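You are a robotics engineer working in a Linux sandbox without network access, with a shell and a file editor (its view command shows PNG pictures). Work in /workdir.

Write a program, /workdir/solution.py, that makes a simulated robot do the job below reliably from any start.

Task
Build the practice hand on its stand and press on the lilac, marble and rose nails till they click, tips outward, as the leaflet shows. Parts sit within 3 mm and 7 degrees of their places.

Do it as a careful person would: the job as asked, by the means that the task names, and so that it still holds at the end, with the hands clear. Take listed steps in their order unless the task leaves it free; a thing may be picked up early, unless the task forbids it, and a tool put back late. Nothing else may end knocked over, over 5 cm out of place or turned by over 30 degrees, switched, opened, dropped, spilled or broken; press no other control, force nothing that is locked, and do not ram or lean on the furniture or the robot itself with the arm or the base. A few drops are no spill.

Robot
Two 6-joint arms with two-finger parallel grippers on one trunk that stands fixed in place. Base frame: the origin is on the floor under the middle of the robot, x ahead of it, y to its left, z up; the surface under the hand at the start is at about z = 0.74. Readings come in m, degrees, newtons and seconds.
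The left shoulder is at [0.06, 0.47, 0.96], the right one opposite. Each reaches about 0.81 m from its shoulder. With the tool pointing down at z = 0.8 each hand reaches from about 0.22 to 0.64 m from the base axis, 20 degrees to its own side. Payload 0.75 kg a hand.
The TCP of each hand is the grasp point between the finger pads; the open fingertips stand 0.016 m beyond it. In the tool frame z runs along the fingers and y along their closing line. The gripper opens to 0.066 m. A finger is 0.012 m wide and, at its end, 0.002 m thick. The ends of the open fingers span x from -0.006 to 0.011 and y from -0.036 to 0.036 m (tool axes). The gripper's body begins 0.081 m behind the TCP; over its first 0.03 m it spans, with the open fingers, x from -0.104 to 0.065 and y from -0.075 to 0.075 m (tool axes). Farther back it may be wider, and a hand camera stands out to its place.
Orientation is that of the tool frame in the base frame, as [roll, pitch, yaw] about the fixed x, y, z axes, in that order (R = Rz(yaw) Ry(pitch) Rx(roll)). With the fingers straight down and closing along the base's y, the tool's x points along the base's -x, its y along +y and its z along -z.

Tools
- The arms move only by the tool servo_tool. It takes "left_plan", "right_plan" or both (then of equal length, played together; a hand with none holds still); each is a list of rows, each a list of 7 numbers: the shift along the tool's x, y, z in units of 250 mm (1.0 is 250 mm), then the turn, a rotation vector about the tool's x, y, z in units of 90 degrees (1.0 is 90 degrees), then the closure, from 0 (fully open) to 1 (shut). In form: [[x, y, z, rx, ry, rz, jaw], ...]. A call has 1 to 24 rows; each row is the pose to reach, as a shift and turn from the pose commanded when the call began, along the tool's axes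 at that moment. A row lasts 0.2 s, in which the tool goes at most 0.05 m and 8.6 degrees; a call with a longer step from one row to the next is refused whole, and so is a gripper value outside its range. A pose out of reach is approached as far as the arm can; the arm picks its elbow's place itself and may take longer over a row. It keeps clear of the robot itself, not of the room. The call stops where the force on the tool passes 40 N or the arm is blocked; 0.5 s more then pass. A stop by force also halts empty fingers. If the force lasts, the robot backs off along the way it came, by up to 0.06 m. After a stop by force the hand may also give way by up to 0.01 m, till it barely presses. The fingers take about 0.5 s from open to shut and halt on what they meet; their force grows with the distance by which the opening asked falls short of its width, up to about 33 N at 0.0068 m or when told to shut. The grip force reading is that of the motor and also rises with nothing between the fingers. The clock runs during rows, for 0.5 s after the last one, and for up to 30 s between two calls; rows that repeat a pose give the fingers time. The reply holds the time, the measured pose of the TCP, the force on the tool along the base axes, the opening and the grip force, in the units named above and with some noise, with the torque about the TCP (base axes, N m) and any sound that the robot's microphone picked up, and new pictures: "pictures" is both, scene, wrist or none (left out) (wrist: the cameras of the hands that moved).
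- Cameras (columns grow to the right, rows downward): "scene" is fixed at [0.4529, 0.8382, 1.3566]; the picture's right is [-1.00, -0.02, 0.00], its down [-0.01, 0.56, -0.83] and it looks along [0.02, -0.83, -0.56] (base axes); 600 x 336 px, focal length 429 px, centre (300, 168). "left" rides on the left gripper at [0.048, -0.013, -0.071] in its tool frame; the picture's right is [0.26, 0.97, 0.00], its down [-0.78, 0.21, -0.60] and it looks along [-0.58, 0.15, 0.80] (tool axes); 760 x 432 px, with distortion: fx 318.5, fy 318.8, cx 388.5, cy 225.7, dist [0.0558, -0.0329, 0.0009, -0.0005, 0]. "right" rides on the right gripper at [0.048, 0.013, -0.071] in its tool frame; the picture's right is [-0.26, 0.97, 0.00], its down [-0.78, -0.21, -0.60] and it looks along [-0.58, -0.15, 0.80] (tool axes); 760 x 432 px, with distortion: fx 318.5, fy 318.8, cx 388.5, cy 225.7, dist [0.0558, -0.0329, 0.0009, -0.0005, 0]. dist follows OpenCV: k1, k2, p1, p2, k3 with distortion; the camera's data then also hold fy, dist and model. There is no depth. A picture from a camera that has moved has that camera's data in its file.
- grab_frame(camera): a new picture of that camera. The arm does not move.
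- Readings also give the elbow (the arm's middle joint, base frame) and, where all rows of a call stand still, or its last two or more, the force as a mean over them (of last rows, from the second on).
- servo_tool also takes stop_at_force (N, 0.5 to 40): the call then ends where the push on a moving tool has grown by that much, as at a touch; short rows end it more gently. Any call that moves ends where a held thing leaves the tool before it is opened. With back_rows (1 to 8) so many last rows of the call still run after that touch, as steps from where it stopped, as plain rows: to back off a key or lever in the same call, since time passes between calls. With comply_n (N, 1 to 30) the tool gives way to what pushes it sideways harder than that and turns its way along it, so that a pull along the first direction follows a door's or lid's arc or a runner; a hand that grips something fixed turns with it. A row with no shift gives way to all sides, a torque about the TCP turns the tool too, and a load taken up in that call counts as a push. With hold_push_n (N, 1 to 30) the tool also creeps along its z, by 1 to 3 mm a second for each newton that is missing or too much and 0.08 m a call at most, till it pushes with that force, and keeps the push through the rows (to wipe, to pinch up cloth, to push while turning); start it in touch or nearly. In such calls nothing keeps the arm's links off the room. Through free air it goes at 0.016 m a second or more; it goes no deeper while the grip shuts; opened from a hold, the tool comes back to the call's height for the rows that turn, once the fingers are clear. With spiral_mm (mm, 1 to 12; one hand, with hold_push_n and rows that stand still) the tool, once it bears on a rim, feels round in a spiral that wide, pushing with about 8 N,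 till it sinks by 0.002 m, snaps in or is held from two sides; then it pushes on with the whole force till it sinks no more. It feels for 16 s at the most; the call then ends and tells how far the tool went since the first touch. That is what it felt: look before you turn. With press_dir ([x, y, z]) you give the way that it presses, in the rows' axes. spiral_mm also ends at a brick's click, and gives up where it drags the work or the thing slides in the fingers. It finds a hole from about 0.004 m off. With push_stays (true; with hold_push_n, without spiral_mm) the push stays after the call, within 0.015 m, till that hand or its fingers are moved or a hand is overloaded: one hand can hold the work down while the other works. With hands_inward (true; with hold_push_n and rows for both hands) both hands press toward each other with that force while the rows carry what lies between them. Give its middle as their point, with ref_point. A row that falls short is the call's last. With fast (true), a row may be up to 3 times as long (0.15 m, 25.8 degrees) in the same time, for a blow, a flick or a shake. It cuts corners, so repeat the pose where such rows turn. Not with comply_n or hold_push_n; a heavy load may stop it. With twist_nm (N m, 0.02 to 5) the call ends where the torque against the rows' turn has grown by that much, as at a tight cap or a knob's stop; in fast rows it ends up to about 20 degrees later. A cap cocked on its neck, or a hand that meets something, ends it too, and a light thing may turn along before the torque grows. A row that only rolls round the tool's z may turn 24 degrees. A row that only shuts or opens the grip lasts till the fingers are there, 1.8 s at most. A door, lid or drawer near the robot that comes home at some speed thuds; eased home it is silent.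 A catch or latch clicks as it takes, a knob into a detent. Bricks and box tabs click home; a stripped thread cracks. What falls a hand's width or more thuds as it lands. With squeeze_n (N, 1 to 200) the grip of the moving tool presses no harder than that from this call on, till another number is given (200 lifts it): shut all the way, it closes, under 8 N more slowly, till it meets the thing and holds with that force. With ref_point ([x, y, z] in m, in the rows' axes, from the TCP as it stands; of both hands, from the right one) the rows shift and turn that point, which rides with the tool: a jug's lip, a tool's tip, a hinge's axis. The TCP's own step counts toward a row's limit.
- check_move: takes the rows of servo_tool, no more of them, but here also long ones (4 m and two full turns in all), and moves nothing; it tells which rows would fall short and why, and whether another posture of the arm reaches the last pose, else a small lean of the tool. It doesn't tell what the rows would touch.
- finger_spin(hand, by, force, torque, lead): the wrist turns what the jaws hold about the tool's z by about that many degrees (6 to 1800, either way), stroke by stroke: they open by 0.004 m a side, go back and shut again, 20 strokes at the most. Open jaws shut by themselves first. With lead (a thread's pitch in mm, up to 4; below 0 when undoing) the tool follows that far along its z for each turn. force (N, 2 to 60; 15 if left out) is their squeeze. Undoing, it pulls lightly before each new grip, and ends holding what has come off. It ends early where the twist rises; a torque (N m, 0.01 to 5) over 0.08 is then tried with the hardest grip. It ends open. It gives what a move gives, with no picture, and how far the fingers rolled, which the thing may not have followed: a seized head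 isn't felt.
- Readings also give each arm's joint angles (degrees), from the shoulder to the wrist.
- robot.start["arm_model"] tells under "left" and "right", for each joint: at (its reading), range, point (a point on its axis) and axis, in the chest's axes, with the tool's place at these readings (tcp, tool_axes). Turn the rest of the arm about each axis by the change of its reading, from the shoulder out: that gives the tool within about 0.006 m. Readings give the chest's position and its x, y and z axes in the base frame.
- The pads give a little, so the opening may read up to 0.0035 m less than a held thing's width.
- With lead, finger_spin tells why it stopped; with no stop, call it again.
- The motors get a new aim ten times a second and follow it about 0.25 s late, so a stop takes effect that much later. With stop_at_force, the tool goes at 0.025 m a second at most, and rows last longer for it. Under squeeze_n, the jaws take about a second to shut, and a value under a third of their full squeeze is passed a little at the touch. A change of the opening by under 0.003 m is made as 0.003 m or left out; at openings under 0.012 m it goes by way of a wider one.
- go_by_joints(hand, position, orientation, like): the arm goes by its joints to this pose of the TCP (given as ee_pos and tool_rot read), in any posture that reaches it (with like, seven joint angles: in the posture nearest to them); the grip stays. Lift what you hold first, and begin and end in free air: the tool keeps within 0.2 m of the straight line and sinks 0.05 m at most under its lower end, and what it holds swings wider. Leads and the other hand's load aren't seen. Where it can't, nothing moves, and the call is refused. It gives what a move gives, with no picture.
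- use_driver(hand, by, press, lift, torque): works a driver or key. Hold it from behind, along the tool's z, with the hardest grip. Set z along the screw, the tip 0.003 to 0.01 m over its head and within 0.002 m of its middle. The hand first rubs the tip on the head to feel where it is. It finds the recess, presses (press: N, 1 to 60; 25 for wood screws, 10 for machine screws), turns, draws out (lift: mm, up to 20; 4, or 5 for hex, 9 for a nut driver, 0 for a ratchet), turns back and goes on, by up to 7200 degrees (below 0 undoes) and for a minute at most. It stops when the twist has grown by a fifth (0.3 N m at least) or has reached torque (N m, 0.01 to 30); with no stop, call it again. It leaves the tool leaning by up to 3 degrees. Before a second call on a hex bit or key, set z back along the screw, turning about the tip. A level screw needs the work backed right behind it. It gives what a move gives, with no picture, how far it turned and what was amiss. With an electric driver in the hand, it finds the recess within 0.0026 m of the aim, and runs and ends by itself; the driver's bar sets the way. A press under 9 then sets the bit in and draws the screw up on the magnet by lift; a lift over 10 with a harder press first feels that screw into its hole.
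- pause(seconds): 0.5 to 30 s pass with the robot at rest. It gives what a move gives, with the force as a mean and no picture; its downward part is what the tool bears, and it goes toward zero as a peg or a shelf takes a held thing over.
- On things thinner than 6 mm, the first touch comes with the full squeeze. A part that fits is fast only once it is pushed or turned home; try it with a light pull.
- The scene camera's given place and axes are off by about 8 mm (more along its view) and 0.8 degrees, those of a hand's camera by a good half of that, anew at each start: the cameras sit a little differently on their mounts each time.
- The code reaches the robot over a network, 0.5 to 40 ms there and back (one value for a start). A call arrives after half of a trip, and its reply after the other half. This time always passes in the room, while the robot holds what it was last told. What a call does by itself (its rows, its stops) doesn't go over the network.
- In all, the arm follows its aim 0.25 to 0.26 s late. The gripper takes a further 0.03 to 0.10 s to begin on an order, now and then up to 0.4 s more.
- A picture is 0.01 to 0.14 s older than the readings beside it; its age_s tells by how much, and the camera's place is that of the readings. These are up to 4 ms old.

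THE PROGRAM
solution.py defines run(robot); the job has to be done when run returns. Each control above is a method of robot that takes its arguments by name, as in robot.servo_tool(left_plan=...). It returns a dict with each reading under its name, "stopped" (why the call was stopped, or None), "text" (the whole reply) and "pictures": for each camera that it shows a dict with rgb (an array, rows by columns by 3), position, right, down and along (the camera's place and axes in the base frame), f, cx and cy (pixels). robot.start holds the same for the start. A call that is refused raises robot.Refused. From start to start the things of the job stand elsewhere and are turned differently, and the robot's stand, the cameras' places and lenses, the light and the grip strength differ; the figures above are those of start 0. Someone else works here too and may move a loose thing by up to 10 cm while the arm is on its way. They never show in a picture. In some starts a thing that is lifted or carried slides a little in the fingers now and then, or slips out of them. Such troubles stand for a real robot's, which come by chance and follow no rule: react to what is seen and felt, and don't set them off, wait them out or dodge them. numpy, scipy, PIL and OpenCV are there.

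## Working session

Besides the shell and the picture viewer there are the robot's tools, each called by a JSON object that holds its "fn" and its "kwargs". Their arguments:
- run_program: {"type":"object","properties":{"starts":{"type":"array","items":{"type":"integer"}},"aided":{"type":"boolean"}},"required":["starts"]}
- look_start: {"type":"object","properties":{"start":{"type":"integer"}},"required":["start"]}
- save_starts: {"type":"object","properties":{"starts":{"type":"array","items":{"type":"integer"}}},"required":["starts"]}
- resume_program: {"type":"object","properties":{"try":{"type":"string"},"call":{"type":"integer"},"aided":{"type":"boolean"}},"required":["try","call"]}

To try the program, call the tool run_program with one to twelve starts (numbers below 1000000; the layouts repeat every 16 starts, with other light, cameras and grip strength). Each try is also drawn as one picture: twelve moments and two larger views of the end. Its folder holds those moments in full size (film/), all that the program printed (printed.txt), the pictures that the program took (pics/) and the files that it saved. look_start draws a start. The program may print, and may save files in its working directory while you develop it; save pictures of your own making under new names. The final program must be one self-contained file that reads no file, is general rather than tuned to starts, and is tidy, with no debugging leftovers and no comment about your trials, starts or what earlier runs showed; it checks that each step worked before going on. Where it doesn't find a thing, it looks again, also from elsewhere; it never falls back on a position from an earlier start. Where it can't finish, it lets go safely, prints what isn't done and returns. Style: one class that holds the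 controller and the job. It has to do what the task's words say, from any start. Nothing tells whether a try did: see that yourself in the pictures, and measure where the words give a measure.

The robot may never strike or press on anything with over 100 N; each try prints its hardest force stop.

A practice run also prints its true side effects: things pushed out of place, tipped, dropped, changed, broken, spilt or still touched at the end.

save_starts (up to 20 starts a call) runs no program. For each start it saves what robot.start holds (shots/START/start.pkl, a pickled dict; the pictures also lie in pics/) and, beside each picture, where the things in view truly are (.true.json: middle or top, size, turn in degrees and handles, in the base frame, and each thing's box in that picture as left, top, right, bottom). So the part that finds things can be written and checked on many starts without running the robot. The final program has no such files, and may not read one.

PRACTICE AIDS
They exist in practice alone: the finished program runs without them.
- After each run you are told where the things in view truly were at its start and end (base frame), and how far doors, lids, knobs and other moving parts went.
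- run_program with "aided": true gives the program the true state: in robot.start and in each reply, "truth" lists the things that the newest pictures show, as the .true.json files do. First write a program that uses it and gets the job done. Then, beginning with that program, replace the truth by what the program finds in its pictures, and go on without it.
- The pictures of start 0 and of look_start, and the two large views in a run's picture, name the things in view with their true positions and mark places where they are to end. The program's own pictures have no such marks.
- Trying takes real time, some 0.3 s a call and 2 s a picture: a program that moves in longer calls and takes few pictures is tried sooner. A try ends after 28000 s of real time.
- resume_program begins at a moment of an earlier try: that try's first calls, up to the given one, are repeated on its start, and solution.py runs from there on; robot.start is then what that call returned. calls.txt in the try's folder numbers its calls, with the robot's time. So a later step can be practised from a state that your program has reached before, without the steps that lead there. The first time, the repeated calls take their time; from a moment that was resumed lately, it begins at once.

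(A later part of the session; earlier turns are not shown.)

```bash
cd /workdir && cat src/e_see.py
```

```text
    # ------------------------------------------------------------ knowing where things are
    # One Kalman filter holds the errors of both arms and cameras and the pose of each thing in its parent's frame.

    def forget_play(self, arm, kept):
        """The local part of an arm's error changes as the arm moves."""
        slots = arm.slots[15:21]
        arm.errors[15:21] *= kept
        self.doubt[slots] *= kept
        self.doubt[:, slots] *= kept
        self.doubt[slots, slots] += (1 - kept ** 2) * WOBBLE ** 2

    def trace(self, item):
        """Pose of an arm's tool or of a thing, and how the filter's state twists it."""
        A = np.zeros((6, len(self.doubt)))
        if item is None:
            return np.eye(4), A
        if item is self.left or item is self.right:
            A[:, item.slots] = self.error_basis(*self.chain(item, item.q))
            return self.tool(item), A
        T, A = self.trace(item.parent)
        A = adjoint(inv(item.T)) @ A
        A[:, item.slots] += np.eye(6)
        return T @ item.T, A

    def where(self, thing):
        return self.trace(thing)[0]

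    def middle(self, thing):
        return apply(self.where(thing), thing.kind.body.centre)

    def trace_camera(self, arm):
        T, A = self.trace(arm)
        mount = arm.mount @ from_twist(arm.errors[21:])
        A = adjoint(inv(mount)) @ A
        A[:, arm.slots[21:]] += np.eye(6)
        return T @ mount, A

    def correct(self, A, H, pull, noise):
        """Takes in evidence (information H, pull) about the twists A @ state, which also have their own noise."""
        gain = self.doubt @ A.T @ inv(np.eye(len(H)) + H @ (A @ self.doubt @ A.T + noise))
        step = gain @ pull
        self.doubt -= gain @ H @ A @ self.doubt
        self.doubt = (self.doubt + self.doubt.T) / 2
        for arm in self.arms:
            arm.errors += step[arm.slots]
        for thing in self.known():
            thing.T = thing.T @ from_twist(step[thing.slots])

    def family(self, parent):
        """All things that move with a thing or an arm, or with None all those on the table."""
        children = [thing for thing in self.things if thing.T is not None and thing.parent is parent]
        return [member for child in children for member in (child, *self.family(child))]

    def known(self):
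        return self.family(None) + self.family(self.left) + self.family(self.right)

    def lose(self, thing):
        thing.last = self.middle(thing)
        thing.T = thing.parent = None

    def loosen(self, thing, deviations, frame=None):
        """Allows for the thing having been moved, about its middle or about a frame given in its own."""
        about = adjoint(pose(thing.kind.body.centre) if frame is None else frame)
        self.doubt[np.ix_(thing.slots, thing.slots)] += about * deviations ** 2 @ about.T

    def declare(self, thing, T, deviations, parent=None, frame=None):
        """Starts afresh on where a thing is."""
        thing.T, thing.parent = T, parent
        self.doubt[thing.slots] = self.doubt[:, thing.slots] = 0
        self.loosen(thing, deviations, frame)

    def hand_over(self, thing, parent):
        """From now on the thing moves with this parent."""
        (T, A), (base, B) = self.trace(thing), self.trace(parent)
        thing.T, thing.parent = inv(base) @ T, parent
        change = np.eye(len(self.doubt))
        change[thing.slots] = A - adjoint(inv(thing.T)) @ B
        self.doubt = change @ self.doubt @ change.T

    def rest(self, thing):
        """If a thing seems to lie flat on the table, a board, the stand or a post, takes that as exact."""
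        T, A = self.trace(thing)
        A = (np.kron(np.eye(2), T[:3, :3]) @ A)[2:5]
        noise = np.diag([0.25 * MM, 0.5 * DEG, 0.5 * DEG]) ** 2
        doubt = A @ self.doubt @ A.T + noise
        tilt = np.cross(T[:3, 2], (0, 0, 1))[:2]
        gaps = [np.r_[TABLE + height * MM - T[2, 3], tilt] for height in thing.kind.lies]
        odds = np.array([gap @ solve(doubt, gap) for gap in gaps])
        if T[2, 2] > 0.9 and odds.min() < 9 and np.sum(odds < odds.min() + 6) == 1:
            self.correct(A, inv(noise), solve(noise, gaps[odds.argmin()]), 0)

    # ------------------------------------------------------------ seeing

    def snap(self, arm):
        reply = self.send(arm, [arm.aim], pictures='wrist')
        return self.view_of(arm, reply['pictures'].get(arm.name) or self.robot.grab_frame(camera=arm.name)['pictures'][arm.name])

    def view_of(self, arm, picture):
        arm.tint = arm.tint or camera_tint(picture['rgb'])
        view = develop(picture, arm.tint)
        view.arm, view.q, view.width = arm, arm.q, arm.width
        return view

    def jaws_in(self, camera, shapes, arms):
        return [(shapes[side], inv(camera) @ self.tool(arm) @ shift(y=side * arm.width / 2))
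                for arm in arms for side in (1, -1)]

    def scene(self, camera, things):
        """The jaws and these things in a camera's frame."""
        return self.jaws_in(camera, JAW_COVERS, self.arms) + [(thing.kind.body, inv(camera) @ self.where(thing)) for thing in things]

    def calibrate_camera(self, view):
        """Finds how the camera sits on its hand from the outline of the jaws."""
        arm = view.arm
        camera, camera_A = self.trace_camera(arm)
        tool, tool_A = self.trace(arm)
        jaws = self.jaws_in(camera, JAWS, [arm])
        A = np.vstack([adjoint(inv(T)) @ (adjoint(inv(camera) @ tool) @ tool_A - camera_A) for _, T in jaws])
        noise = np.diag(np.tile(spread(0.05, 0.05), 2) ** 2)
        fit = align(view, jaws, [], A @ self.doubt @ A.T + noise)
        if fit.hits.min() > 0.5:
            self.correct(A, fit.H, fit.pull, noise)

    def match(self, view, things, widely=False):
        """Fits things to a picture, from where they are believed to be."""
        camera, camera_A = self.trace_camera(view.arm)
        traced = [self.trace(thing) for thing in things]
        bodies = [(thing.kind.body, inv(camera) @ T) for thing, (T, _) in zip(things, traced)]
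        A = np.vstack([own - adjoint(inv(T)) @ camera_A for (_, own), (_, T) in zip(traced, bodies)])
        noise = np.diag(np.tile(MODEL_SPREAD, len(things)) ** 2)
        others = [thing for thing in self.known() if not any(thing is one for one in things)]
        fit = align(view, bodies, self.scene(camera, others), A @ self.doubt @ A.T + noise, widely)
        fit.evidence, fit.widely = (A, fit.H, fit.pull, noise), widely
        return fit

    def observe(self, view):
        """Refines all that is known by a picture; notes for each thing whether it was there (None: not in view)."""
        camera = self.trace_camera(view.arm)[0]
        scene = self.scene(camera, self.known())
        in_view = []
        for thing, (body, T) in zip(self.known(), scene[4:]):
            thing.seen = None
            if len(outline(view, body, T, scene).J) >= 15:
                in_view.append(thing)
        things = in_view
        while things:
            fit = self.match(view, things)
            if fit.score < 0.7:
                wide = self.match(view, things, True)
                fit = wide if wide.score > fit.score + 0.05 else fit
            for thing, hit, rim in zip(things, fit.hits, fit.rims):
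                thing.hit, thing.shown, thing.seen = hit, rim.shown, bool(hit > 0.4)
                thing.best_hit = max(thing.best_hit, hit * (rim.shown > 0.8))
            if all(thing.seen for thing in things):
                self.correct(*fit.evidence)
                break
            things = [thing for thing in things if thing.seen]
        for thing in in_view:
            if thing.hit < 0.55 and thing.shown > 0.25 and not any(arm.load is thing for arm in self.arms):
                self.follow_nudge(view, thing)
        for thing in in_view:
            if thing.T is not None and thing.parent is None and thing is not self.stand and not self.family(thing):
                if not thing.seen and thing.shown > 0.6 or self.is_double(thing):
                    self.lose(thing)

    def follow_nudge(self, view, thing):
        """Tries whether a thing that fits its picture badly has been pushed a little."""
        before = self.doubt.copy()
        self.loosen(thing, spread((2.5, 2.5, 0.3), (0.3, 0.3, 3)))
        fit = self.match(view, [thing], True)
        if fit.hits[0] > max(thing.hit + 0.12, 0.55):
            self.correct(*fit.evidence)
            thing.hit, thing.seen = fit.hits[0], True
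        else:
            self.doubt = before

    def is_double(self, thing):
        """Whether a thing is believed to lie where a like thing, which fits better, is."""
        middles = apply(self.where(thing), thing.kind.body.middles)
        return any(other is not thing and other.kind.group == thing.kind.group and other.seen and other.hit >= thing.hit
                   and distance_to(other.kind.body, apply(inv(self.where(other)), middles)) < -MM for other in self.known())

    def look(self, arm):
        view = self.snap(arm)
        if arm.load:
            self.follow_load(view)
        self.observe(view)
        self.discover(view)
        return view

    def try_pose(self, view, thing, kind, T, deviations, parent=None, frame=None):
        """How well a picture bears out that a thing is of this kind and at about this pose; changes nothing."""
        kept = thing.kind, thing.T, thing.parent, self.doubt.copy()
        thing.kind = kind
        self.declare(thing, T, deviations, parent, frame)
        fit = max((self.match(view, [thing, *self.family(thing)], widely) for widely in {False, kind is STAND}), key=SCORE)
        rim = fit.rims[0]
        score = np.mean([hit for hit, own in zip(fit.hits, fit.rims) if len(own.J) > 15]) if len(rim.J) > 15 else 0
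        if kind is STAND and score and len(fit.rims) == 1:
            marks = rim.tone == GREY
            found = nearest_edge(*find_edges(view, rim, 4), np.zeros(len(marks)), 2.0)[1][marks]
            score = min(score, 0.2 + found.sum() / max(len(found), 20))
        middle = apply(self.where(thing) @ from_twist(fit.twists[0]), kind.body.centre)
        thing.kind, thing.T, thing.parent, self.doubt = kept
        return Bag(score=score, shown=rim.shown, T=T, fitted=T @ from_twist(fit.twists[0]), kind=kind, middle=middle,
                   view=view, widely=fit.widely)

    def follow_load(self, view):
        """Allows for a held thing having slid or swung between the pads."""
        arm, thing = view.arm, view.arm.load
        pads, play = inv(thing.T) @ TIP, spread((3, 0.4, 3), (1, 6, 1))
        self.loosen(thing, play / (6 if thing.kind.group == 'nail' else 3), pads)
        hit = self.match(view, [thing]).hits[0]
        if hit < max(thing.hit - 0.06, 0.45):
            slides = [shift(x=x) @ TIP @ spin('y', swing) @ inv(TIP) for x, swing in product((0, 7, -7), (0, 15, -15))]
            best = max((self.try_pose(view, thing, thing.kind, slide @ thing.T, play, arm, pads) for slide in slides), key=SCORE)
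            if best.score > max(hit + 0.08, 0.58):
                self.declare(thing, best.fitted, play / 2, arm, pads)

    def discover(self, view):
        """Looks in a picture for things that have not been found; like things compete for each place."""
        for group in GROUPS:
            members = [thing for thing in self.things if thing.kind.group == group]
            spare = next((thing for thing in members if thing.T is None), None)
            if spare is None or self.leaflet is None and spare is not self.stand:
                continue
            camera = self.trace_camera(view.arm)[0]
            scene = self.scene(camera, [thing for thing in self.known() if thing is not self.stand])
            trials = []
            for kind in kinds_like(spare.kind):
                for T in candidates(view, camera, scene, kind, len(members) + 1, self.leaflet):
                    variants = [np.eye(4)] + (kind.variants if group != 'finger' else [])
                    *others, best = sorted((self.try_pose(view, spare, kind, T @ variant, kind.doubt) for variant in variants), key=SCORE)
                    if kind is not STAND or best.score > others[-1].score + 0.1:
                        trials.append(best)
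            taken = [self.middle(thing) for thing in self.known() if thing.kind.group == group]
            for trial in sorted(trials, key=SCORE, reverse=True):
                sight = (trial.middle - camera[:3, 3]) / norm(trial.middle - camera[:3, 3])
                if trial.score > 0.5 and all(norm(np.cross(sight, other - trial.middle)) > 0.014 for other in taken):
                    taken.append(trial.middle)
                    if trial.shown > (0.9 if len(members) > 1 else 0.4):
                        self.adopt(trial)

    def adopt(self, trial):
        """Gives a place to a lost thing of the kind seen there, or to one that has fitted its own place worse."""
        loose = [thing for thing in self.things if thing.kind is trial.kind and thing.parent is None]
        thing = min(loose, key=lambda thing: -1 if thing.T is None else thing.best_hit, default=None)
        if thing and (thing.T is None or thing.best_hit < trial.score - 0.06):
            self.declare(thing, trial.T, thing.kind.doubt)
            self.correct(*self.match(trial.view, [thing, *self.family(thing)], trial.widely).evidence)
            thing.seen, thing.hit, thing.best_hit, thing.shown = True, trial.score, trial.score, trial.shown
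            if thing is self.stand and self.leaflet is None:
                self.leaflet = thing.T[:2, 3] + (0.12, 0.03)

    def map_table(self, views):
        """Finds the table's front edge and the boards on it."""
        grid = 0.003
        xs, ys = np.arange(0.14, 0.66, grid), np.arange(-0.42, 0.48, grid)
        floor = np.stack(np.broadcast_arrays(xs[:, None], ys, TABLE + 0.002), -1)
        votes = 0
        for view in views:
            mount = view.arm.mount @ from_twist(view.arm.errors[21:])
            camera = self.true_chain(view.arm, view.q)[0] @ mount
            jaws = [(JAW_COVERS[side], inv(mount) @ shift(y=side * view.width / 2)) for side in (1, -1)]
            votes = votes + floor_votes(view, camera, jaws + [(body, inv(camera) @ T) for body, T in self.obstacles()], floor)
        ends = votes[0].sum(1) * (xs < 0.42)
        self.table_edge = xs[ends >= 0.6 * ends.max()].max()
        patches = cv2.morphologyEx(np.uint8((votes[1] > 0) & (xs[:, None] > self.table_edge)), cv2.MORPH_OPEN, np.ones((3, 3)))
        for contour in cv2.findContours(patches, cv2.RETR_EXTERNAL, cv2.CHAIN_APPROX_SIMPLE)[0]:
            corners = (cv2.boxPoints(cv2.minAreaRect(contour))[:, ::-1] * grid + (xs[0], ys[0])) / MM
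            if cv2.contourArea(contour) * grid ** 2 > 0.005:
                self.fixtures.append((shape((prism(corners, TABLE / MM, TABLE / MM + 6), BOARD)), np.eye(4)))
```

```bash
cd /workdir && cat src/f_plan.py
```

```text
    # ------------------------------------------------------------ planning

    def other(self, arm):
        return self.left if arm is self.right else self.right

    def room(self, points, obstacles):
        """Least distance (mm) of points from the obstacles."""
        least = 0.1
        for body, T in obstacles:
            near = points[norm(points - apply(T, body.centre), axis=1) < body.radius + 0.02]
            if len(near):
                least = min(least, distance_to(body, apply(inv(T), near)))
        return least / MM

    def jaw_room(self, tool, width, obstacles):
        """The room for jaws so wide, which may come down on a board."""
        jaws = apply(tool, jaw_points(width))
        return self.room(jaws, [(body, T) for body, T in obstacles if BOARD not in body.tones or body.centre[2] > jaws[:, 2].min()])

    def obstacles(self, but=None):
        """Body and pose of all known things, but for one and what is on it."""
        ignored = [but, *self.family(but)] if but else []
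        return self.fixtures + [(thing.kind.body, self.where(thing)) for thing in self.known() if not any(thing is one for one in ignored)]

    def stretch(self, arm, wrists):
        """How awkward places of the wrist are to reach."""
        reach = norm(wrists - arm.points[1], axis=-1)
        return np.where((reach > REACH) | (reach < 0.2), np.inf, (np.maximum(reach - 0.54, 0) / 0.02) ** 2)

    def strain(self, arm, tool, width, obstacles, own=(), depth=0):
        """How awkward a tool pose is, with jaws so wide and a command so deep; infinite if out of reach or blocked."""
        stretch = self.stretch(arm, apply(tool, WRIST))
        if np.isinf(stretch):
            return np.inf
        housing, jaw_room = apply(tool, HOUSING), self.jaw_room(tool, width, obstacles)
        housing_room = min(self.room(housing, [*obstacles, *own]), (housing[:, 2].min() - TABLE) / MM - 4)
        q = self.joints_for(arm, tool) if housing_room > 2 and jaw_room > -1.5 else None
        platform_room = -1 if q is None else (apply(above(self.chain(arm, q)[0], -depth), HOUSING)[:, ::2] - PLATFORM).max(1).min() / MM
        if platform_room < 0:
            return np.inf
        into_leaflet = housing[:, 0] - max(0.55 if self.leaflet is None else self.leaflet[0], tool[0, 3] + 0.02) - 0.4 * (housing[:, 2] - TABLE)
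        margins = np.minimum(q - arm.limits[:, 0], arm.limits[:, 1] - q) / DEG
        lacks = np.r_[(20 - housing_room) / 6, 2 - jaw_room, (16 - platform_room) / 6, into_leaflet.max() / 0.01,
                      (20 - margins) / 10, (30 - q[4] / DEG) / 10]
        return stretch + np.sum(np.maximum(lacks, 0) ** 2)

    def strains(self, thing, grips, T):
        """The strain for each arm and grip on a thing at a pose."""
        obstacles, body, width = self.obstacles(thing), thing.kind.body, min(thing.kind.width + 6, 66)
        return np.array([[self.strain(arm, T @ grip.T, width, obstacles, [(body, T)]) for grip in grips] for arm in self.arms])

    def cheapest(self, costs, grips):
        k, g = np.unravel_index(costs.argmin(), costs.shape)
        return Bag(cost=costs[k, g], arm=self.arms[k], grip=grips[g], hold=grips[g].T, put=None, then=None)

    def seat_of(self, step):
        """Where a part belongs, also before what it goes on is there."""
        return (self.where(step.on.thing) if step.on.done else self.seat_of(step.on)) @ step.seat

    def fitting_costs(self, step, thing):
        """For each arm and grip, how awkward it is to fit the part with it."""
        seat, grips = self.seat_of(step), thing.kind.grips
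        costs = np.array([np.inf if grip.askew else grip.cost + grip.crowding for grip in grips]) + self.strains(thing, grips, seat)
        wrists = np.array([apply(seat @ shift(*step.fit.way[0]) @ grip.T, WRIST) for grip in grips])
        return np.where([np.isinf(self.stretch(arm, wrists)) for arm in self.arms], np.inf, costs)

    def taking_costs(self, thing, grips, side=np.eye(4)):
        """For each arm and grip, how awkward it is to take a thing with it; grips that have failed cost more."""
        failures = [[self.shunned[arm.name, id(grip)] for grip in grips] for arm in self.arms]
        return self.strains(thing, grips, self.where(thing) @ side) + 3 * np.array(failures)

    def plan(self, step, thing):
        """The arm and grip to take a part with; put is where the tool sets it down if that grip cannot fit it."""
        T, grips, give = self.where(thing), thing.kind.grips, self.fitting_costs(step, thing)
        if thing.kind.group == 'finger' and T[2, 2] < 0.6:
            return self.plan_turnover(thing, give)
        if thing.kind.group == 'nail' and T[2, 2] < 0:
            return self.plan_flip(thing, give)
        take = self.taking_costs(thing, grips)
        best = self.cheapest(take + give, grips)
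        if self.engaged(step, thing):
            best.hold = shift(z=2 * (thing.kind.group == 'nail')) @ best.hold
        elif best.cost > RELAY_COST + 3:
            best = min(best, self.plan_relay(thing, (grips, take + [grip.cost for grip in grips]), (grips, give)), key=COST)
        return best

    def plan_turnover(self, thing, give):
        """For a finger that has rolled over: one hand takes it by its root and offers it to the other in the air."""
        T, grips = self.where(thing), thing.kind.grips
        roll = 90 * round(np.arctan2(-T[2, 0], T[2, 2]) / (90 * DEG))
        side = spin('y', -roll)
        take = self.taking_costs(thing, ROOT_GRIPS, side) + [grip.cost for grip in ROOT_GRIPS]
        give = np.minimum(give, 2 * RELAY_COST) + [np.inf if grip.askew or apply(grip.T, TIP[:3, 3])[1] > -0.03 else grip.cost for grip in grips]
        best = Bag(cost=np.inf)
        for (k, arm), x, y, yaw in product(enumerate(self.arms), (0.32, 0.39), (-0.05, 0.05), (60, 90, 120, 240, 270, 300)):
            air, taker = pose((x, y, 0.89)) @ spin('z', yaw) @ spin('y', roll / 2), self.other(arm)
            for first in np.argsort(take[k])[:4]:
                hold = side @ ROOT_GRIPS[first].T
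                if take[k, first] >= best.cost or (air @ hold)[1, 2] * arm.side > 0:
                    continue
                offer = take[k, first] + self.strain(arm, air @ hold, 20, [])
                for second in np.argsort(give[1 - k])[:6]:
                    cost = offer + give[1 - k, second]
                    if cost < best.cost:
                        cost += sum(self.strain(taker, air @ shift(z=mm) @ grips[second].T, width, [(OTHER_HAND, air @ hold)])
                                    for mm, width in ((0, 26), (38, 66)))
                    if cost < best.cost:
                        best = Bag(cost=cost, arm=arm, grip=ROOT_GRIPS[first], hold=hold, put=None, air=air,
                                   then=Bag(arm=taker, grip=grips[second], hold=grips[second].T))
        return best

    def plan_flip(self, thing, give):
        """For a nail on its back: flips it over if it can be taken for that, or else moves it to where it can."""
        grips = thing.kind.grips
        flip = self.plan_relay(thing, ([Bag(T=FLIP_END)], self.taking_costs(thing, [FLIP_TAKE], ON_ITS_BACK)), (grips, give))
        flip.grip, flip.hold = FLIP_TAKE, FLIP_TAKE.T
        if flip.cost > 4 * RELAY_COST:
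            take = self.taking_costs(thing, grips, ON_ITS_BACK) + [grip.cost for grip in grips]
            flip = min(flip, self.plan_relay(thing, (grips, take), ([FLIP_TAKE], np.full((2, 1), 2 * RELAY_COST))), key=COST)
        if np.isfinite(flip.cost):
            flip.hold = ON_ITS_BACK @ flip.hold
        return flip

    def free_places(self, thing):
        """Poses at which a part would lie on a flat, empty spot."""
        grid, body = 0.004, thing.kind.body
        xs, ys = np.arange(self.table_edge + 0.012, self.leaflet[0], grid), np.arange(-0.3, 0.4, grid)
        floor = np.stack(np.broadcast_arrays(xs[:, None], ys, TABLE), -1)
        eye = np.array([0.4, 0, 20.0])
        others = [(own, inv(pose(eye)) @ T) for own, T in self.obstacles(thing)]
        heights = np.maximum((1 - first_met(others, floor.reshape(-1, 3) - eye)[0]) * (eye[2] - TABLE), 0).reshape(floor.shape[:2])
        heights = np.pad(heights, 1, constant_values=1)
        low, high = body.points.min(0) - 0.012, body.points.max(0) + 0.012
        footprint = box(np.linspace(low[0], high[0], 12), np.linspace(low[1], high[1], 16), (0,))
        places = []
        for x, y, yaw in product(xs[::4], ys[::6], range(0, 360, 30)):
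            T = pose((x, y, TABLE)) @ spin('z', yaw) @ pose(-body.centre * (1, 1, 0))
            cells = np.clip(np.round((apply(T, footprint)[:, :2] - (xs[0], ys[0])) / grid).astype(int) + 1, 0, np.array(heights.shape) - 1)
            under = heights[cells[:, 0], cells[:, 1]]
            if under.max() < 0.012 and np.ptp(under) < 0.0015:
                places.append(above(T, (under.max() - body.points[:, 2].min()) / MM))
        return np.array(places).reshape(-1, 4, 4)

    def plan_relay(self, thing, first, second):
        """Finds a place to set a part down with one of the first grips and take it with one of the second.

        Each comes as the grips and their costs for either arm.
        """
        places, obstacles, width = self.free_places(thing), self.obstacles(thing), min(thing.kind.width + 10, 66)
        legs = []
        for grips, costs in first, second:
            wrists = np.einsum('pij,gj->pgi', places[:, :3, :3], [apply(grip.T, WRIST) for grip in grips]) + places[:, None, :3, 3]
            rough = np.stack([self.stretch(arm, wrists) for arm in self.arms], 1) + costs
            legs.append((rough.reshape(len(places), costs.size), costs, grips))
        best = Bag(cost=np.inf)
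        detour = 3 * norm(places[:, :3, 3] - self.where(thing)[:3, 3], axis=1)
        bounds = RELAY_COST + detour + sum(rough.min(1) for rough, _, _ in legs)
        for p in np.argsort(bounds)[:300]:
            if bounds[p] >= best.cost - 1:
                break
            choices = []
            for rough, costs, grips in legs:
                options = [np.unravel_index(i, costs.shape) for i in np.argsort(rough[p])[:4]]
                choices.append(min((costs[k, g] + self.strain(self.arms[k], places[p] @ grips[g].T, width, obstacles), k, g) for k, g in options))
            cost, k, g = choices[0]
            cost += choices[1][0] + detour[p] + RELAY_COST
            if cost < best.cost:
                grip = first[0][g]
                best = Bag(cost=cost, arm=self.arms[k], grip=grip, hold=grip.T, put=places[p] @ grip.T, then=None)
        return best

    def plan_hold(self, arm, finger, busy):
        """A pose in which shut jaws hold the palm down near a finger, clear of the other hand at its poses."""
        palm = self.steps['palm'].thing
        T, obstacles = self.where(palm), self.obstacles(palm) + self.family_shapes(palm) + [(OTHER_HAND, tool) for tool in busy]
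        costs = [hold.cost + norm((hold.T @ TIP - finger.T)[:2, 3]) / 0.015 for hold in PALM_HOLDS]
        bounds = costs + self.stretch(arm, np.array([apply(T @ hold.T, WRIST) for hold in PALM_HOLDS]))
        best = Bag(cost=np.inf)
        for k in np.argsort(bounds):
            if bounds[k] >= best.cost - 1:
                break
            cost = 0
            for mm in (0, 30):
                if cost < best.cost:
                    tool = above(T @ PALM_HOLDS[k].T, mm)
                    cost = max(cost, costs[k] + self.strain(arm, tool, 0, obstacles, [(PALM.body, T)], PRESS_DEPTH))
            if cost < best.cost:
                best = Bag(cost=cost, T=PALM_HOLDS[k].T)
        return best

    def plan_press(self, nail):
        """The arm and the turn of its tool to press a nail with, and where the other hand holds the palm."""
        T, options = self.where(nail), []
        for arm, press in product(self.arms, NAIL_PRESSES):
            tool = self.pressing_pose(nail, T @ press.T)
            change = norm(to_twist(inv(self.tool(arm)) @ tool) / spread(200, 30))
            cost = press.cost + press.crowding + min(change, 2) + 3 * self.shunned[arm.name, id(press)]
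            options.append(Bag(cost=cost + self.strain(arm, tool, 0, self.obstacles(nail.parent), depth=PRESS_DEPTH), arm=arm, press=press, tool=tool))
        best = Bag(cost=np.inf)
        for option in sorted(options, key=COST)[:20]:
            if option.cost + 6 < best.cost:
                option.hold = self.plan_hold(self.other(option.arm), nail.parent, [above(option.tool, mm) for mm in (0, 20)])
                option.cost += option.hold.cost
                best = min(best, option, key=COST)
        return best

    def pressing_pose(self, nail, turn):
        """The pose, turned like this, in which shut jaws touch a nail's top."""
        return pose(apply(self.where(nail), NAIL_TOP) - turn[:3, :3] @ lowest_corner(turn), turn[:3, :3])

    def family_shapes(self, thing):
        return [(member.kind.body, self.where(member)) for member in self.family(thing)]

    def best_stand_shift(self):
        """How far to pull the stand so that the arms reach the work on it, the palm's seat with the arm that can fetch the palm."""
        T, obstacles, palm = self.where(self.stand), self.obstacles(self.stand), self.steps['palm']
        take = self.taking_costs(self.find(PALM)[0], PALM.grips)
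        take = np.minimum(take, np.minimum(take.min(1, keepdims=True), RELAY_COST) + RELAY_COST)
        jobs = [(step, step.kind.grips, take * 2 if step is palm else 0) for step in self.work() if not step.done]
        jobs += [(palm, PALM_HOLDS, np.array(barred)) for barred in ([[0], [np.inf]], [[np.inf], [0]])]
        jobs = [(np.array([apply(self.seat_of(step) @ grip.T, WRIST) for grip in grips]),
                 np.array([np.inf if grip.askew else grip.cost for grip in grips]) + extra) for step, grips, extra in jobs]
        plate = apply(T, box(np.linspace(-90, 90, 19), np.linspace(-100, 100, 21), (3,)) * MM)

        def cost(move):
            effort = sum(min(60, np.min([self.stretch(arm, wrists + move) for arm in self.arms] + costs)) for wrists, costs in jobs)
            overlap = max(0, -min(self.room(plate + move * share, obstacles) for share in (0.3, 0.6, 1)))
            strip = ((plate + move)[:, 0].min() - self.table_edge) / MM
            return effort + 3 * overlap + max(0, -strip) + np.clip(80 - strip, 0, 40) / 2 + (3 + norm(move) / 0.012) * move.any()

        return min((np.array([x, y, 0]) * MM for x in range(0, -181, -15) for y in (0, 10, -10, 20, -20, 35, -35, 50, -50)), key=cost)

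    def vantage(self, arm, target, distance, yaw):
        """A pose from which the camera looks down at the target, at about this heading, or None."""
        best = np.inf, None
        for turn, pitch in product((0, 25, -25, 50, -50), (-20, -5, 10, 25)):
            T = self.aim_camera(arm, spin('z', yaw + turn) @ spin('y', -pitch) @ DOWN, target, distance)
            cost = (turn / 40) ** 2 + ((pitch + 15) / 25) ** 2
            if cost < best[0]:
                best = min(best, (cost + self.strain(arm, T, 66, []), T), key=lambda option: option[0])
        return best[1]

    def aim_camera(self, arm, turn, target, distance):
        """The pose with this turn from which the camera shows the target clear of the jaws."""
        sight = np.array([-0.42, 0.1 * arm.side, 0.9])
        return pose(target - turn[:3, :3] @ (sight / norm(sight) * distance + arm.mount[:3, 3]), turn[:3, :3])
```

```bash
cd /workdir && cat src/a_base.py src/b3_kinds.py src/b4_grips.py src/b5_steps.py src/c_head.py; cat xflip.py
```

```text
"""Builds the practice hand on its stand and presses the five nails on."""
from collections import Counter
from contextlib import suppress
from itertools import combinations, product
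from operator import attrgetter
from types import SimpleNamespace as Bag

import cv2
import numpy as np
from numpy.linalg import inv, norm, solve
from scipy.spatial import ConvexHull
from scipy.spatial.distance import cdist
from scipy.spatial.transform import Rotation
from scipy.special import expit

MM = 0.001
DEG = np.pi / 180
TABLE = 0.74


# ---------------------------------------------------------------- poses

def pose(place=(0, 0, 0), turn=None):
    T = np.eye(4)
    T[:3, 3] = place
    if turn is not None:
        T[:3, :3] = turn
    return T


def shift(x=0.0, y=0.0, z=0.0):
    """A shift given in millimetres."""
    return pose(np.array([x, y, z]) * MM)


def rotation(vector):
    return cv2.Rodrigues(np.array(vector, float))[0]


def spin(axis, degrees):
    return pose(turn=rotation(np.eye(3)['xyz'.index(axis)] * degrees * DEG))


def from_twist(v):
    return pose(v[:3], rotation(v[3:]))


def to_twist(T):
    return np.r_[T[:3, 3], Rotation.from_matrix(T[:3, :3]).as_rotvec()]


def adjoint(T):
    """Carries a twist from the frame T into the frame that T is given in."""
    R = T[:3, :3]
    return np.block([[R, np.cross(T[:3, 3], R.T).T], [np.zeros((3, 3)), R]])


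def apply(T, points):
    return np.asarray(points) @ T[:3, :3].T + T[:3, 3]


def heading(T):
    return np.degrees(np.arctan2(T[1, 0], T[0, 0]))


def above(T, mm):
    return shift(z=mm) @ T


def spread(mm, degrees):
    """Standard deviations of a twist from millimetres and degrees."""
    return np.r_[np.broadcast_to(mm, 3) * MM, np.broadcast_to(degrees, 3) * DEG]


DOWN = spin('y', 180)
# ---------------------------------------------------------------- the things

def kind_of(name, body, tones, grid, yaw_step, likeness, lies, doubt, variants=(), **more):
    """lies: height of the origin over the table (mm), first the likeliest; variants: poses that look much alike."""
    about = pose(body.centre)
    return Bag(name=name, body=body, tones=tones, grid=grid, yaw_step=yaw_step, likeness=likeness, lies=lies, doubt=doubt,
               variants=[about @ turn @ inv(about) for turn in variants], **more)


def finger_kind(name, length, half_width, half_height):
    return kind_of(name, finger_shape(length, half_width, half_height), ((SKIN, 0.75), (PALE, 0.25)), 2, 6, 0.45,
                   half_height + np.array([3, 0, 6, 10]), spread((8, 8, 4), (6, 6, 6)),
                   [spin('y', roll) for roll in (90, -90, 180)], group='finger', length=length, width=2 * half_width + 0.5)


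def nail_kind(name, tone):
    return kind_of(name, nail_shape(tone), ((tone, 1),), 1.5, 15, 0.55, np.array([18, 0, 6, 10]), spread((6, 6, 9), (4, 4, 12)),
                   [spin('z', 180)], group='nail', width=14.2)


ON_ITS_BACK = shift(z=2.65) @ spin('x', 6) @ spin('y', 180) @ shift(z=-2.65)
FLAT = spread((12, 12, 0.2), (0.1, 0.1, 5))
STAND = kind_of('stand', stand_shape(), ((WHITE, 1),), 4, 5, 0.4, [0], FLAT, [spin('z', a) for a in (90, 180, 270)], group='stand', width=36)
CRADLE = kind_of('cradle bar', cradle_shape(), ((PURPLE, 1),), 3, 5, 0.5, np.array([4, 0, 6, 10]), spread((8, 8, 4), (7, 5, 6)),
                 [spin('z', 180)], group='cradle', width=23.5)
PALM = kind_of('palm', palm_shape(), ((SKIN, 1),), 3, 10, 0.5, np.array([5, 0, 6, 10]), spread((8, 8, 3), (3, 3, 9)),
               [spin('z', a) for a in range(30, 360, 30)], group='palm', width=53.5)
LONG = finger_kind('long finger', 84.25, 8.05, 8)
MEDIUM = finger_kind('medium finger', 74.15, 8.05, 8)
SHORT = finger_kind('short finger', 58.15, 7.33, 8)
THUMB = finger_kind('thumb', 56.2, 9.58, 8.95)
MARBLE, LILAC, ROSY = nail_kind('marble nail', PALE), nail_kind('lilac nail', PURPLE), nail_kind('rose nail', ROSE)
POST = shape((box((-4, 4), (-8, 8), (-12, 0)), GREY))
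KINDS = STAND, CRADLE, PALM, LONG, MEDIUM, MEDIUM, SHORT, THUMB, MARBLE, MARBLE, LILAC, LILAC, ROSY


def kinds_like(kind):
    return list({other.name: other for other in KINDS if other.group == kind.group}.values())
# ---------------------------------------------------------------- the gripper's shape and its grips (mm)

TIP = shift(3, 0, 16)
PAD_BEYOND_TIP = 1.7
WRIST = np.array([0, 0, -0.2])
# rail, jaw roots, motor, bracket, camera and wrist
BLOCKS = (((-20, 30), (-75, 75), (-104, -77)), ((-33, 30), (-45, 45), (-77, -45)), ((-35, 20), (-24, 24), (-140, -104)),
          ((-108, -35), (-26, 26), (-142, -96)), ((30, 66), (-27, 27), (-98, -70)), ((-36, 36), (-36, 36), (-220, -140)))
HOUSING = np.vstack([box(*(np.linspace(low, high, 2 + (high - low) // 26) for low, high in block)) for block in BLOCKS]) * MM
BLADE = np.array([(x, y, z) for z, left, right, inner, outer in
                  (np.array([16, -1.9, 8, 0, 1.75]) + share * np.array([-58, -20.7, 11.5, 5.6, 25]) for share in np.linspace(0, 1, 14) ** 2)
                  for x in np.linspace(left, right, 5) for y in (inner, outer)]) * MM


def jaw_points(width):
    return np.vstack([(BLADE + (0, width * MM / 2, 0)) * (1, side, 1) for side in (1, -1)])


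def lowest_corner(tool):
    """The point of the fingertips, in the tool frame, that first meets a level surface."""
    return apply(TIP, np.array([-5 * np.clip(tool[2, 0] / 0.15, -1, 1), 0, PAD_BEYOND_TIP]) * MM)


OTHER_HAND = shape(*[(box(*(np.add(span, (-8, 8)) for span in block)), DARK) for block in BLOCKS], (jaw_points(28) / MM, DARK))


def distance_to(body, points):
    """How far points, given in the body's frame, at least lie outside it."""
    return np.maximum.reduceat(points @ body.planes[:, :3].T + body.planes[:, 3], body.first, axis=1).min()


def leaning(x, y, z, yaw, lean):
    """The tool's pose with the fingertips at a point, at a heading and leant towards its camera."""
    return shift(x, y, z) @ spin('z', yaw) @ spin('y', -lean) @ DOWN @ inv(TIP)


def grips_at(spots, watched=(0, 0, 0), askew=False):
    """Tool poses in a part's frame for spots (x, y, z of the fingertips, heading, cost), flipped and leant.

    A grip costs more if the camera faces away from the watched point. Askew grips only serve to bring a part nearer.
    """
    grips = []
    for (x, y, z, yaw, cost), flip, lean in product(spots, (0, 180), range(-48, 49, 8)):
        T = leaning(x, y, z + 5 * abs(np.sin(lean * DEG)), yaw + flip, lean)
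        blind = apply(inv(T), np.array(watched) * MM)[0] > 20 * MM
        grips.append(Bag(T=T, cost=cost + (lean / 20) ** 2 + 2 * blind, crowding=0, askew=askew))
    return grips


def grips_for(kind):
    if kind is STAND:
        return grips_at([(-10, 21, 28, 90, 0), (-10, 21, 28, 0, 0)], (-10, 21, 28))
    if kind is CRADLE:
        return grips_at([(126 * np.sin(a * DEG), 120 - 126 * np.cos(a * DEG), 5, a, (a / 8) ** 2) for a in (0, 7, -7, 14, -14)])
    if kind is PALM:
        return grips_at([(0.5, 51, 7, 90, 0)])
    if kind.group == 'nail':
        return nail_grips([(0, 4, -1, 90, 0)]) + grips_at([(0, 0, -1, 90 + a, 12) for a in (25, -25)], askew=True)
    spots = [(0, -y, z, 90, ((y - 28) / 12) ** 2 + cost) for y in np.arange(22, kind.length - 22, 9) for z, cost in ((-4, 0), (-1.5, 4))]
    return grips_at(spots, (0, 16, 0)) + grips_at([(0, -28, -4, 90 + a, abs(a) / 2) for a in (20, -20, 40, -40)], askew=True)


def nail_grips(spots):
    """Leaning out over the nail's tip leaves room for the hand that holds the palm."""
    grips = grips_at(spots, (0, 40, 0))
    for grip in grips:
        grip.crowding = np.clip(26 - np.arcsin(grip.T[1, 2]) / DEG, 0, 30) / 3
    return grips


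for _kind in KINDS:
    _kind.grips = grips_for(_kind)
ROOT_GRIPS = grips_at([(0, -7, -4, 90, 0)], (0, -30, 0))
# a nail on its back is taken at a slant, swung round till it hangs tip down, and drawn over that tip
FLIP_TAKE = Bag(T=leaning(0, 4, 2.2, 90, -40), cost=0, askew=False)
FLIP_START, FLIP_END = leaning(0, -20, 23, 270, 60), leaning(0, 3, 10, 270, 52)
NAIL_PRESSES = nail_grips([(0, 0, 0, 90 + a, abs(a) / 15) for a in (0, 35, -35, 60, -60)])
PALM_HOLDS = grips_at([(x, y, 24.1 + PAD_BEYOND_TIP, yaw, 0) for yaw in range(0, 180, 20)
                       for x, y in ((0, -42), (20, -38), (-20, -38), (0, -22), (24, -14), (-20, -18), (0, 0))], (0, -15, 24))
# ---------------------------------------------------------------- the leaflet's steps (mm)

def finger_seat(angle):
    return shift(0, 22.9, 12) @ spin('z', angle) @ shift(y=-88.3)


def nail_seat(finger):
    return shift(0, 5.1 - finger.length, 2.8)


FINGER_PLAY = spread((0.1, 0.5, 0.1), (0.1, 0.3, 1.5))
NAIL_TOP = np.array([0, 2.7, 5.2]) * MM
# how far over its seat a nail lies before it has clicked, and where it is let go
NAIL_PROUD = 1.5
NAIL_RELEASE = np.array([0, -0.2, 4])

# name, kind of part, what it goes on, its seat in the frame of that
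STEPS = (
    ('cradle bar', CRADLE, 'stand', shift(-10, -68.2, 8.8)),
    ('palm', PALM, 'stand', shift(-10.3, 27.8, 23.0)),
    ('middle finger', LONG, 'palm', finger_seat(7)),
    ('index finger', MEDIUM, 'palm', finger_seat(21)),
    ('ring finger', MEDIUM, 'palm', finger_seat(-7)),
    ('little finger', SHORT, 'palm', finger_seat(-21)),
    ('thumb', THUMB, 'palm', shift(47.3, -18.6, 12) @ spin('z', 52)),
    ('middle nail', MARBLE, 'middle finger', nail_seat(LONG)),
    ('ring nail', MARBLE, 'ring finger', nail_seat(MEDIUM)),
    ('index nail', LILAC, 'index finger', nail_seat(MEDIUM)),
    ('little nail', LILAC, 'little finger', nail_seat(SHORT)),
    ('thumb nail', ROSY, 'thumb', nail_seat(THUMB)),
)

# out: the way that a part comes off; depth: how far it engages; point: where it engages; way: stations before the seat;
# play: how loosely it sits
FITS = {
    'cradle': Bag(out=np.array([0, 0, 1]), depth=8.3, point=(0, 0, 0), way=((0, 0, 28), (0, 0, 13)), play=spread(0.4, 0.5)),
    'palm': Bag(out=np.array([0, 0, 1]), depth=14.5, point=(0, -7, 0), way=((0, 0, 34), (0, 0, 19)), play=spread(0.4, (0.5, 0.5, 1))),
    'finger': Bag(out=np.array([0, -1, 0]), depth=17.3, point=(0, 17, 0), way=((0, -25, 18), (0, -22, 3)),
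                  play=spread((0.4, 2, 0.4), (0.5, 1.5, 1.5))),
    'nail': Bag(out=np.array([0, 0, 1]), depth=1, point=(0, 0, 0), way=((0, -2, 22), (0, -1, 9)), play=spread(1, 2)),
}
# ---------------------------------------------------------------- the robot

JOINTS = [0, 1, 3, 4, 5, 6]
REACH = 0.590
STIFFNESS = np.array([3, 3.3, 6.6, 0.4, 1.0, 0.14]) / DEG
JITTER = np.array([0.06, 0.14, 0.2, 0.17, 0.2, 0.15]) * DEG
WOBBLE = spread(0.5, 0.2)
ARM_SPREAD = np.r_[np.array([2, 1.5, 1.5, 3, 3, 3]) * DEG, spread(2, 0.5), 0.03, 0.03, 0.03, WOBBLE, spread(5, 0.5)]
MODEL_SPREAD = spread(0.1, 0.1)
TOUCH = 7
# the front and the top of the robot's own platform, which the hands keep clear of
PLATFORM = np.array([0.185, 0.85])
PRESS_DEPTH = 35
RELAY_COST = 8
SCORE, COST = attrgetter('score'), attrgetter('cost')
# x, y on the arm's own side, distance, heading and pitch of the first looks
SURVEY = ((0.46, 0.03, 0.28, -45, 5), (0.44, 0.21, 0.30, 0, -20), (0.54, 0.21, 0.28, -10, -10),
          (0.43, 0.29, 0.27, -75, -15), (0.45, 0.15, 0.26, 60, -10))
GROUPS = 'stand', 'palm', 'cradle', 'finger', 'nail'


class Setback(Exception):
    """A step did not work out and has to be begun again."""


class HandBuilder:
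    def __init__(self, robot):
        self.robot = robot
        self.left, self.right = self.arms = self.make_arm('left', 1), self.make_arm('right', -1)
        self.things = [Bag(kind=kind, T=None, parent=None, last=None, seen=None, hit=0, best_hit=0, shown=0) for kind in KINDS]
        self.stand = self.things[0]
        end = 0
        for item, size in [(arm, len(ARM_SPREAD)) for arm in self.arms] + [(thing, 6) for thing in self.things]:
            item.slots = np.arange(end, end + size)
            end += size
        self.doubt = np.diag(np.r_[ARM_SPREAD, ARM_SPREAD, np.zeros(6 * len(KINDS))] ** 2)
        self.steps = {'stand': Bag(name='stand', thing=self.stand, on=None, done=True, failures=0)}
        for name, kind, on, seat in STEPS:
            self.steps[name] = Bag(name=name, kind=kind, on=self.steps[on], seat=seat, fit=FITS[kind.group],
                                   thing=None, done=False, failures=0)
        self.table_edge = self.leaflet = None
        self.fixtures = []
        self.clicks = 0
        self.shunned = Counter()
        self.take_readings(robot.start)
from dv import *
def true_of(b,t,near):
    c=[x for x in b.reply.get('truth') or [] if x['name']==t.kind.name]
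    return min(c,key=lambda x:norm(np.array(x['centre'])-near)) if c else None
def views(b,t,arm):
    for lean,yaw,d in ((0,0,.12),(30,0,.12),(30,90,.12),(42,0,.12),(42,90,.12)):
        h=heading(b.where(t));opts=[]
        for a in b.arms:
            for k in (0,180):
                G=b.aim_camera(a,spin('z',h+yaw+k)@spin('y',-lean)@DOWN,b.middle(t),d)
                low=(apply(G,jaw_points(66))[:,2].min()-TABLE)/MM
                G=above(G,max(0,16-low));opts.append((b.strain(a,G,66,b.obstacles())+3*(a is not arm),a,G))
        c,a,G=min(opts,key=lambda o:o[0])
        if np.isinf(c): continue
        b.park(b.other(a));b.set_jaws(a,66);b.travel(a,G);b.look(a);b.say('VIEW',t.kind.name,lean,yaw)
        if t.T is None: return
def run(robot,path,rounds=2,look=True):
    b=load(robot,path)
    for kind in (ROSY,MARBLE,LILAC):
        t=b.find(kind)[0]
        for k in range(rounds*2):
          try:
            over=b.where(t)[2,2]<0;side=ON_ITS_BACK if over else np.eye(4);zero=np.zeros((2,len(kind.grips)))
            if over: p=b.plan_flip(t,zero)
            else:
                p=b.plan_relay(t,([Bag(T=FLIP_END)],b.taking_costs(t,[FLIP_TAKE])),([FLIP_TAKE],np.zeros((2,1))));p.grip=FLIP_TAKE;p.hold=FLIP_TAKE.T
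                if np.isinf(p.cost): p=b.plan_relay(t,(kind.grips,b.taking_costs(t,kind.grips)+[g.cost for g in kind.grips]),([FLIP_TAKE],np.zeros((2,1))))
            if np.isinf(p.cost): print('no plan');break
            b.grasp(t,p);goal=apply(p.put,TIP[:3,3])
            (b.flip if p.grip is FLIP_TAKE else b.put_down)(p.arm,p.put)
            x=true_of(b,t,goal);print(b.robot.n,kind.name,'over' if over else 'up','flip' if p.grip is FLIP_TAKE else 'relay','cost %.0f'%p.cost,p.arm.name,x and (np.round((np.array(x['centre'])-goal)*1e3),x['tilt']),flush=True)
            c=[u for u in b.known() if u.kind is kind and norm(b.middle(u)-x['centre'])<.04]
            t=c[0] if c else t
            T=pose(np.array(x['centre'])+(b.middle(t)-x['centre'])*(1,1,0)*0)@spin('z',heading(b.where(t)) if c else x['yaw'])@pose(-kind.body.centre)
            b.declare(t,T@(ON_ITS_BACK if x['tilt']>120 else np.eye(4)),spread((6,6,4),(1,1,5)));b.look(p.arm)
            if look and k<2 and t.T is not None: views(b,t,p.arm)
            if t.T is None: print('lost');break
          except Setback as e:
            print('setback',e);b.recover(b.steps['thumb nail'])
            if t.T is None: break
```

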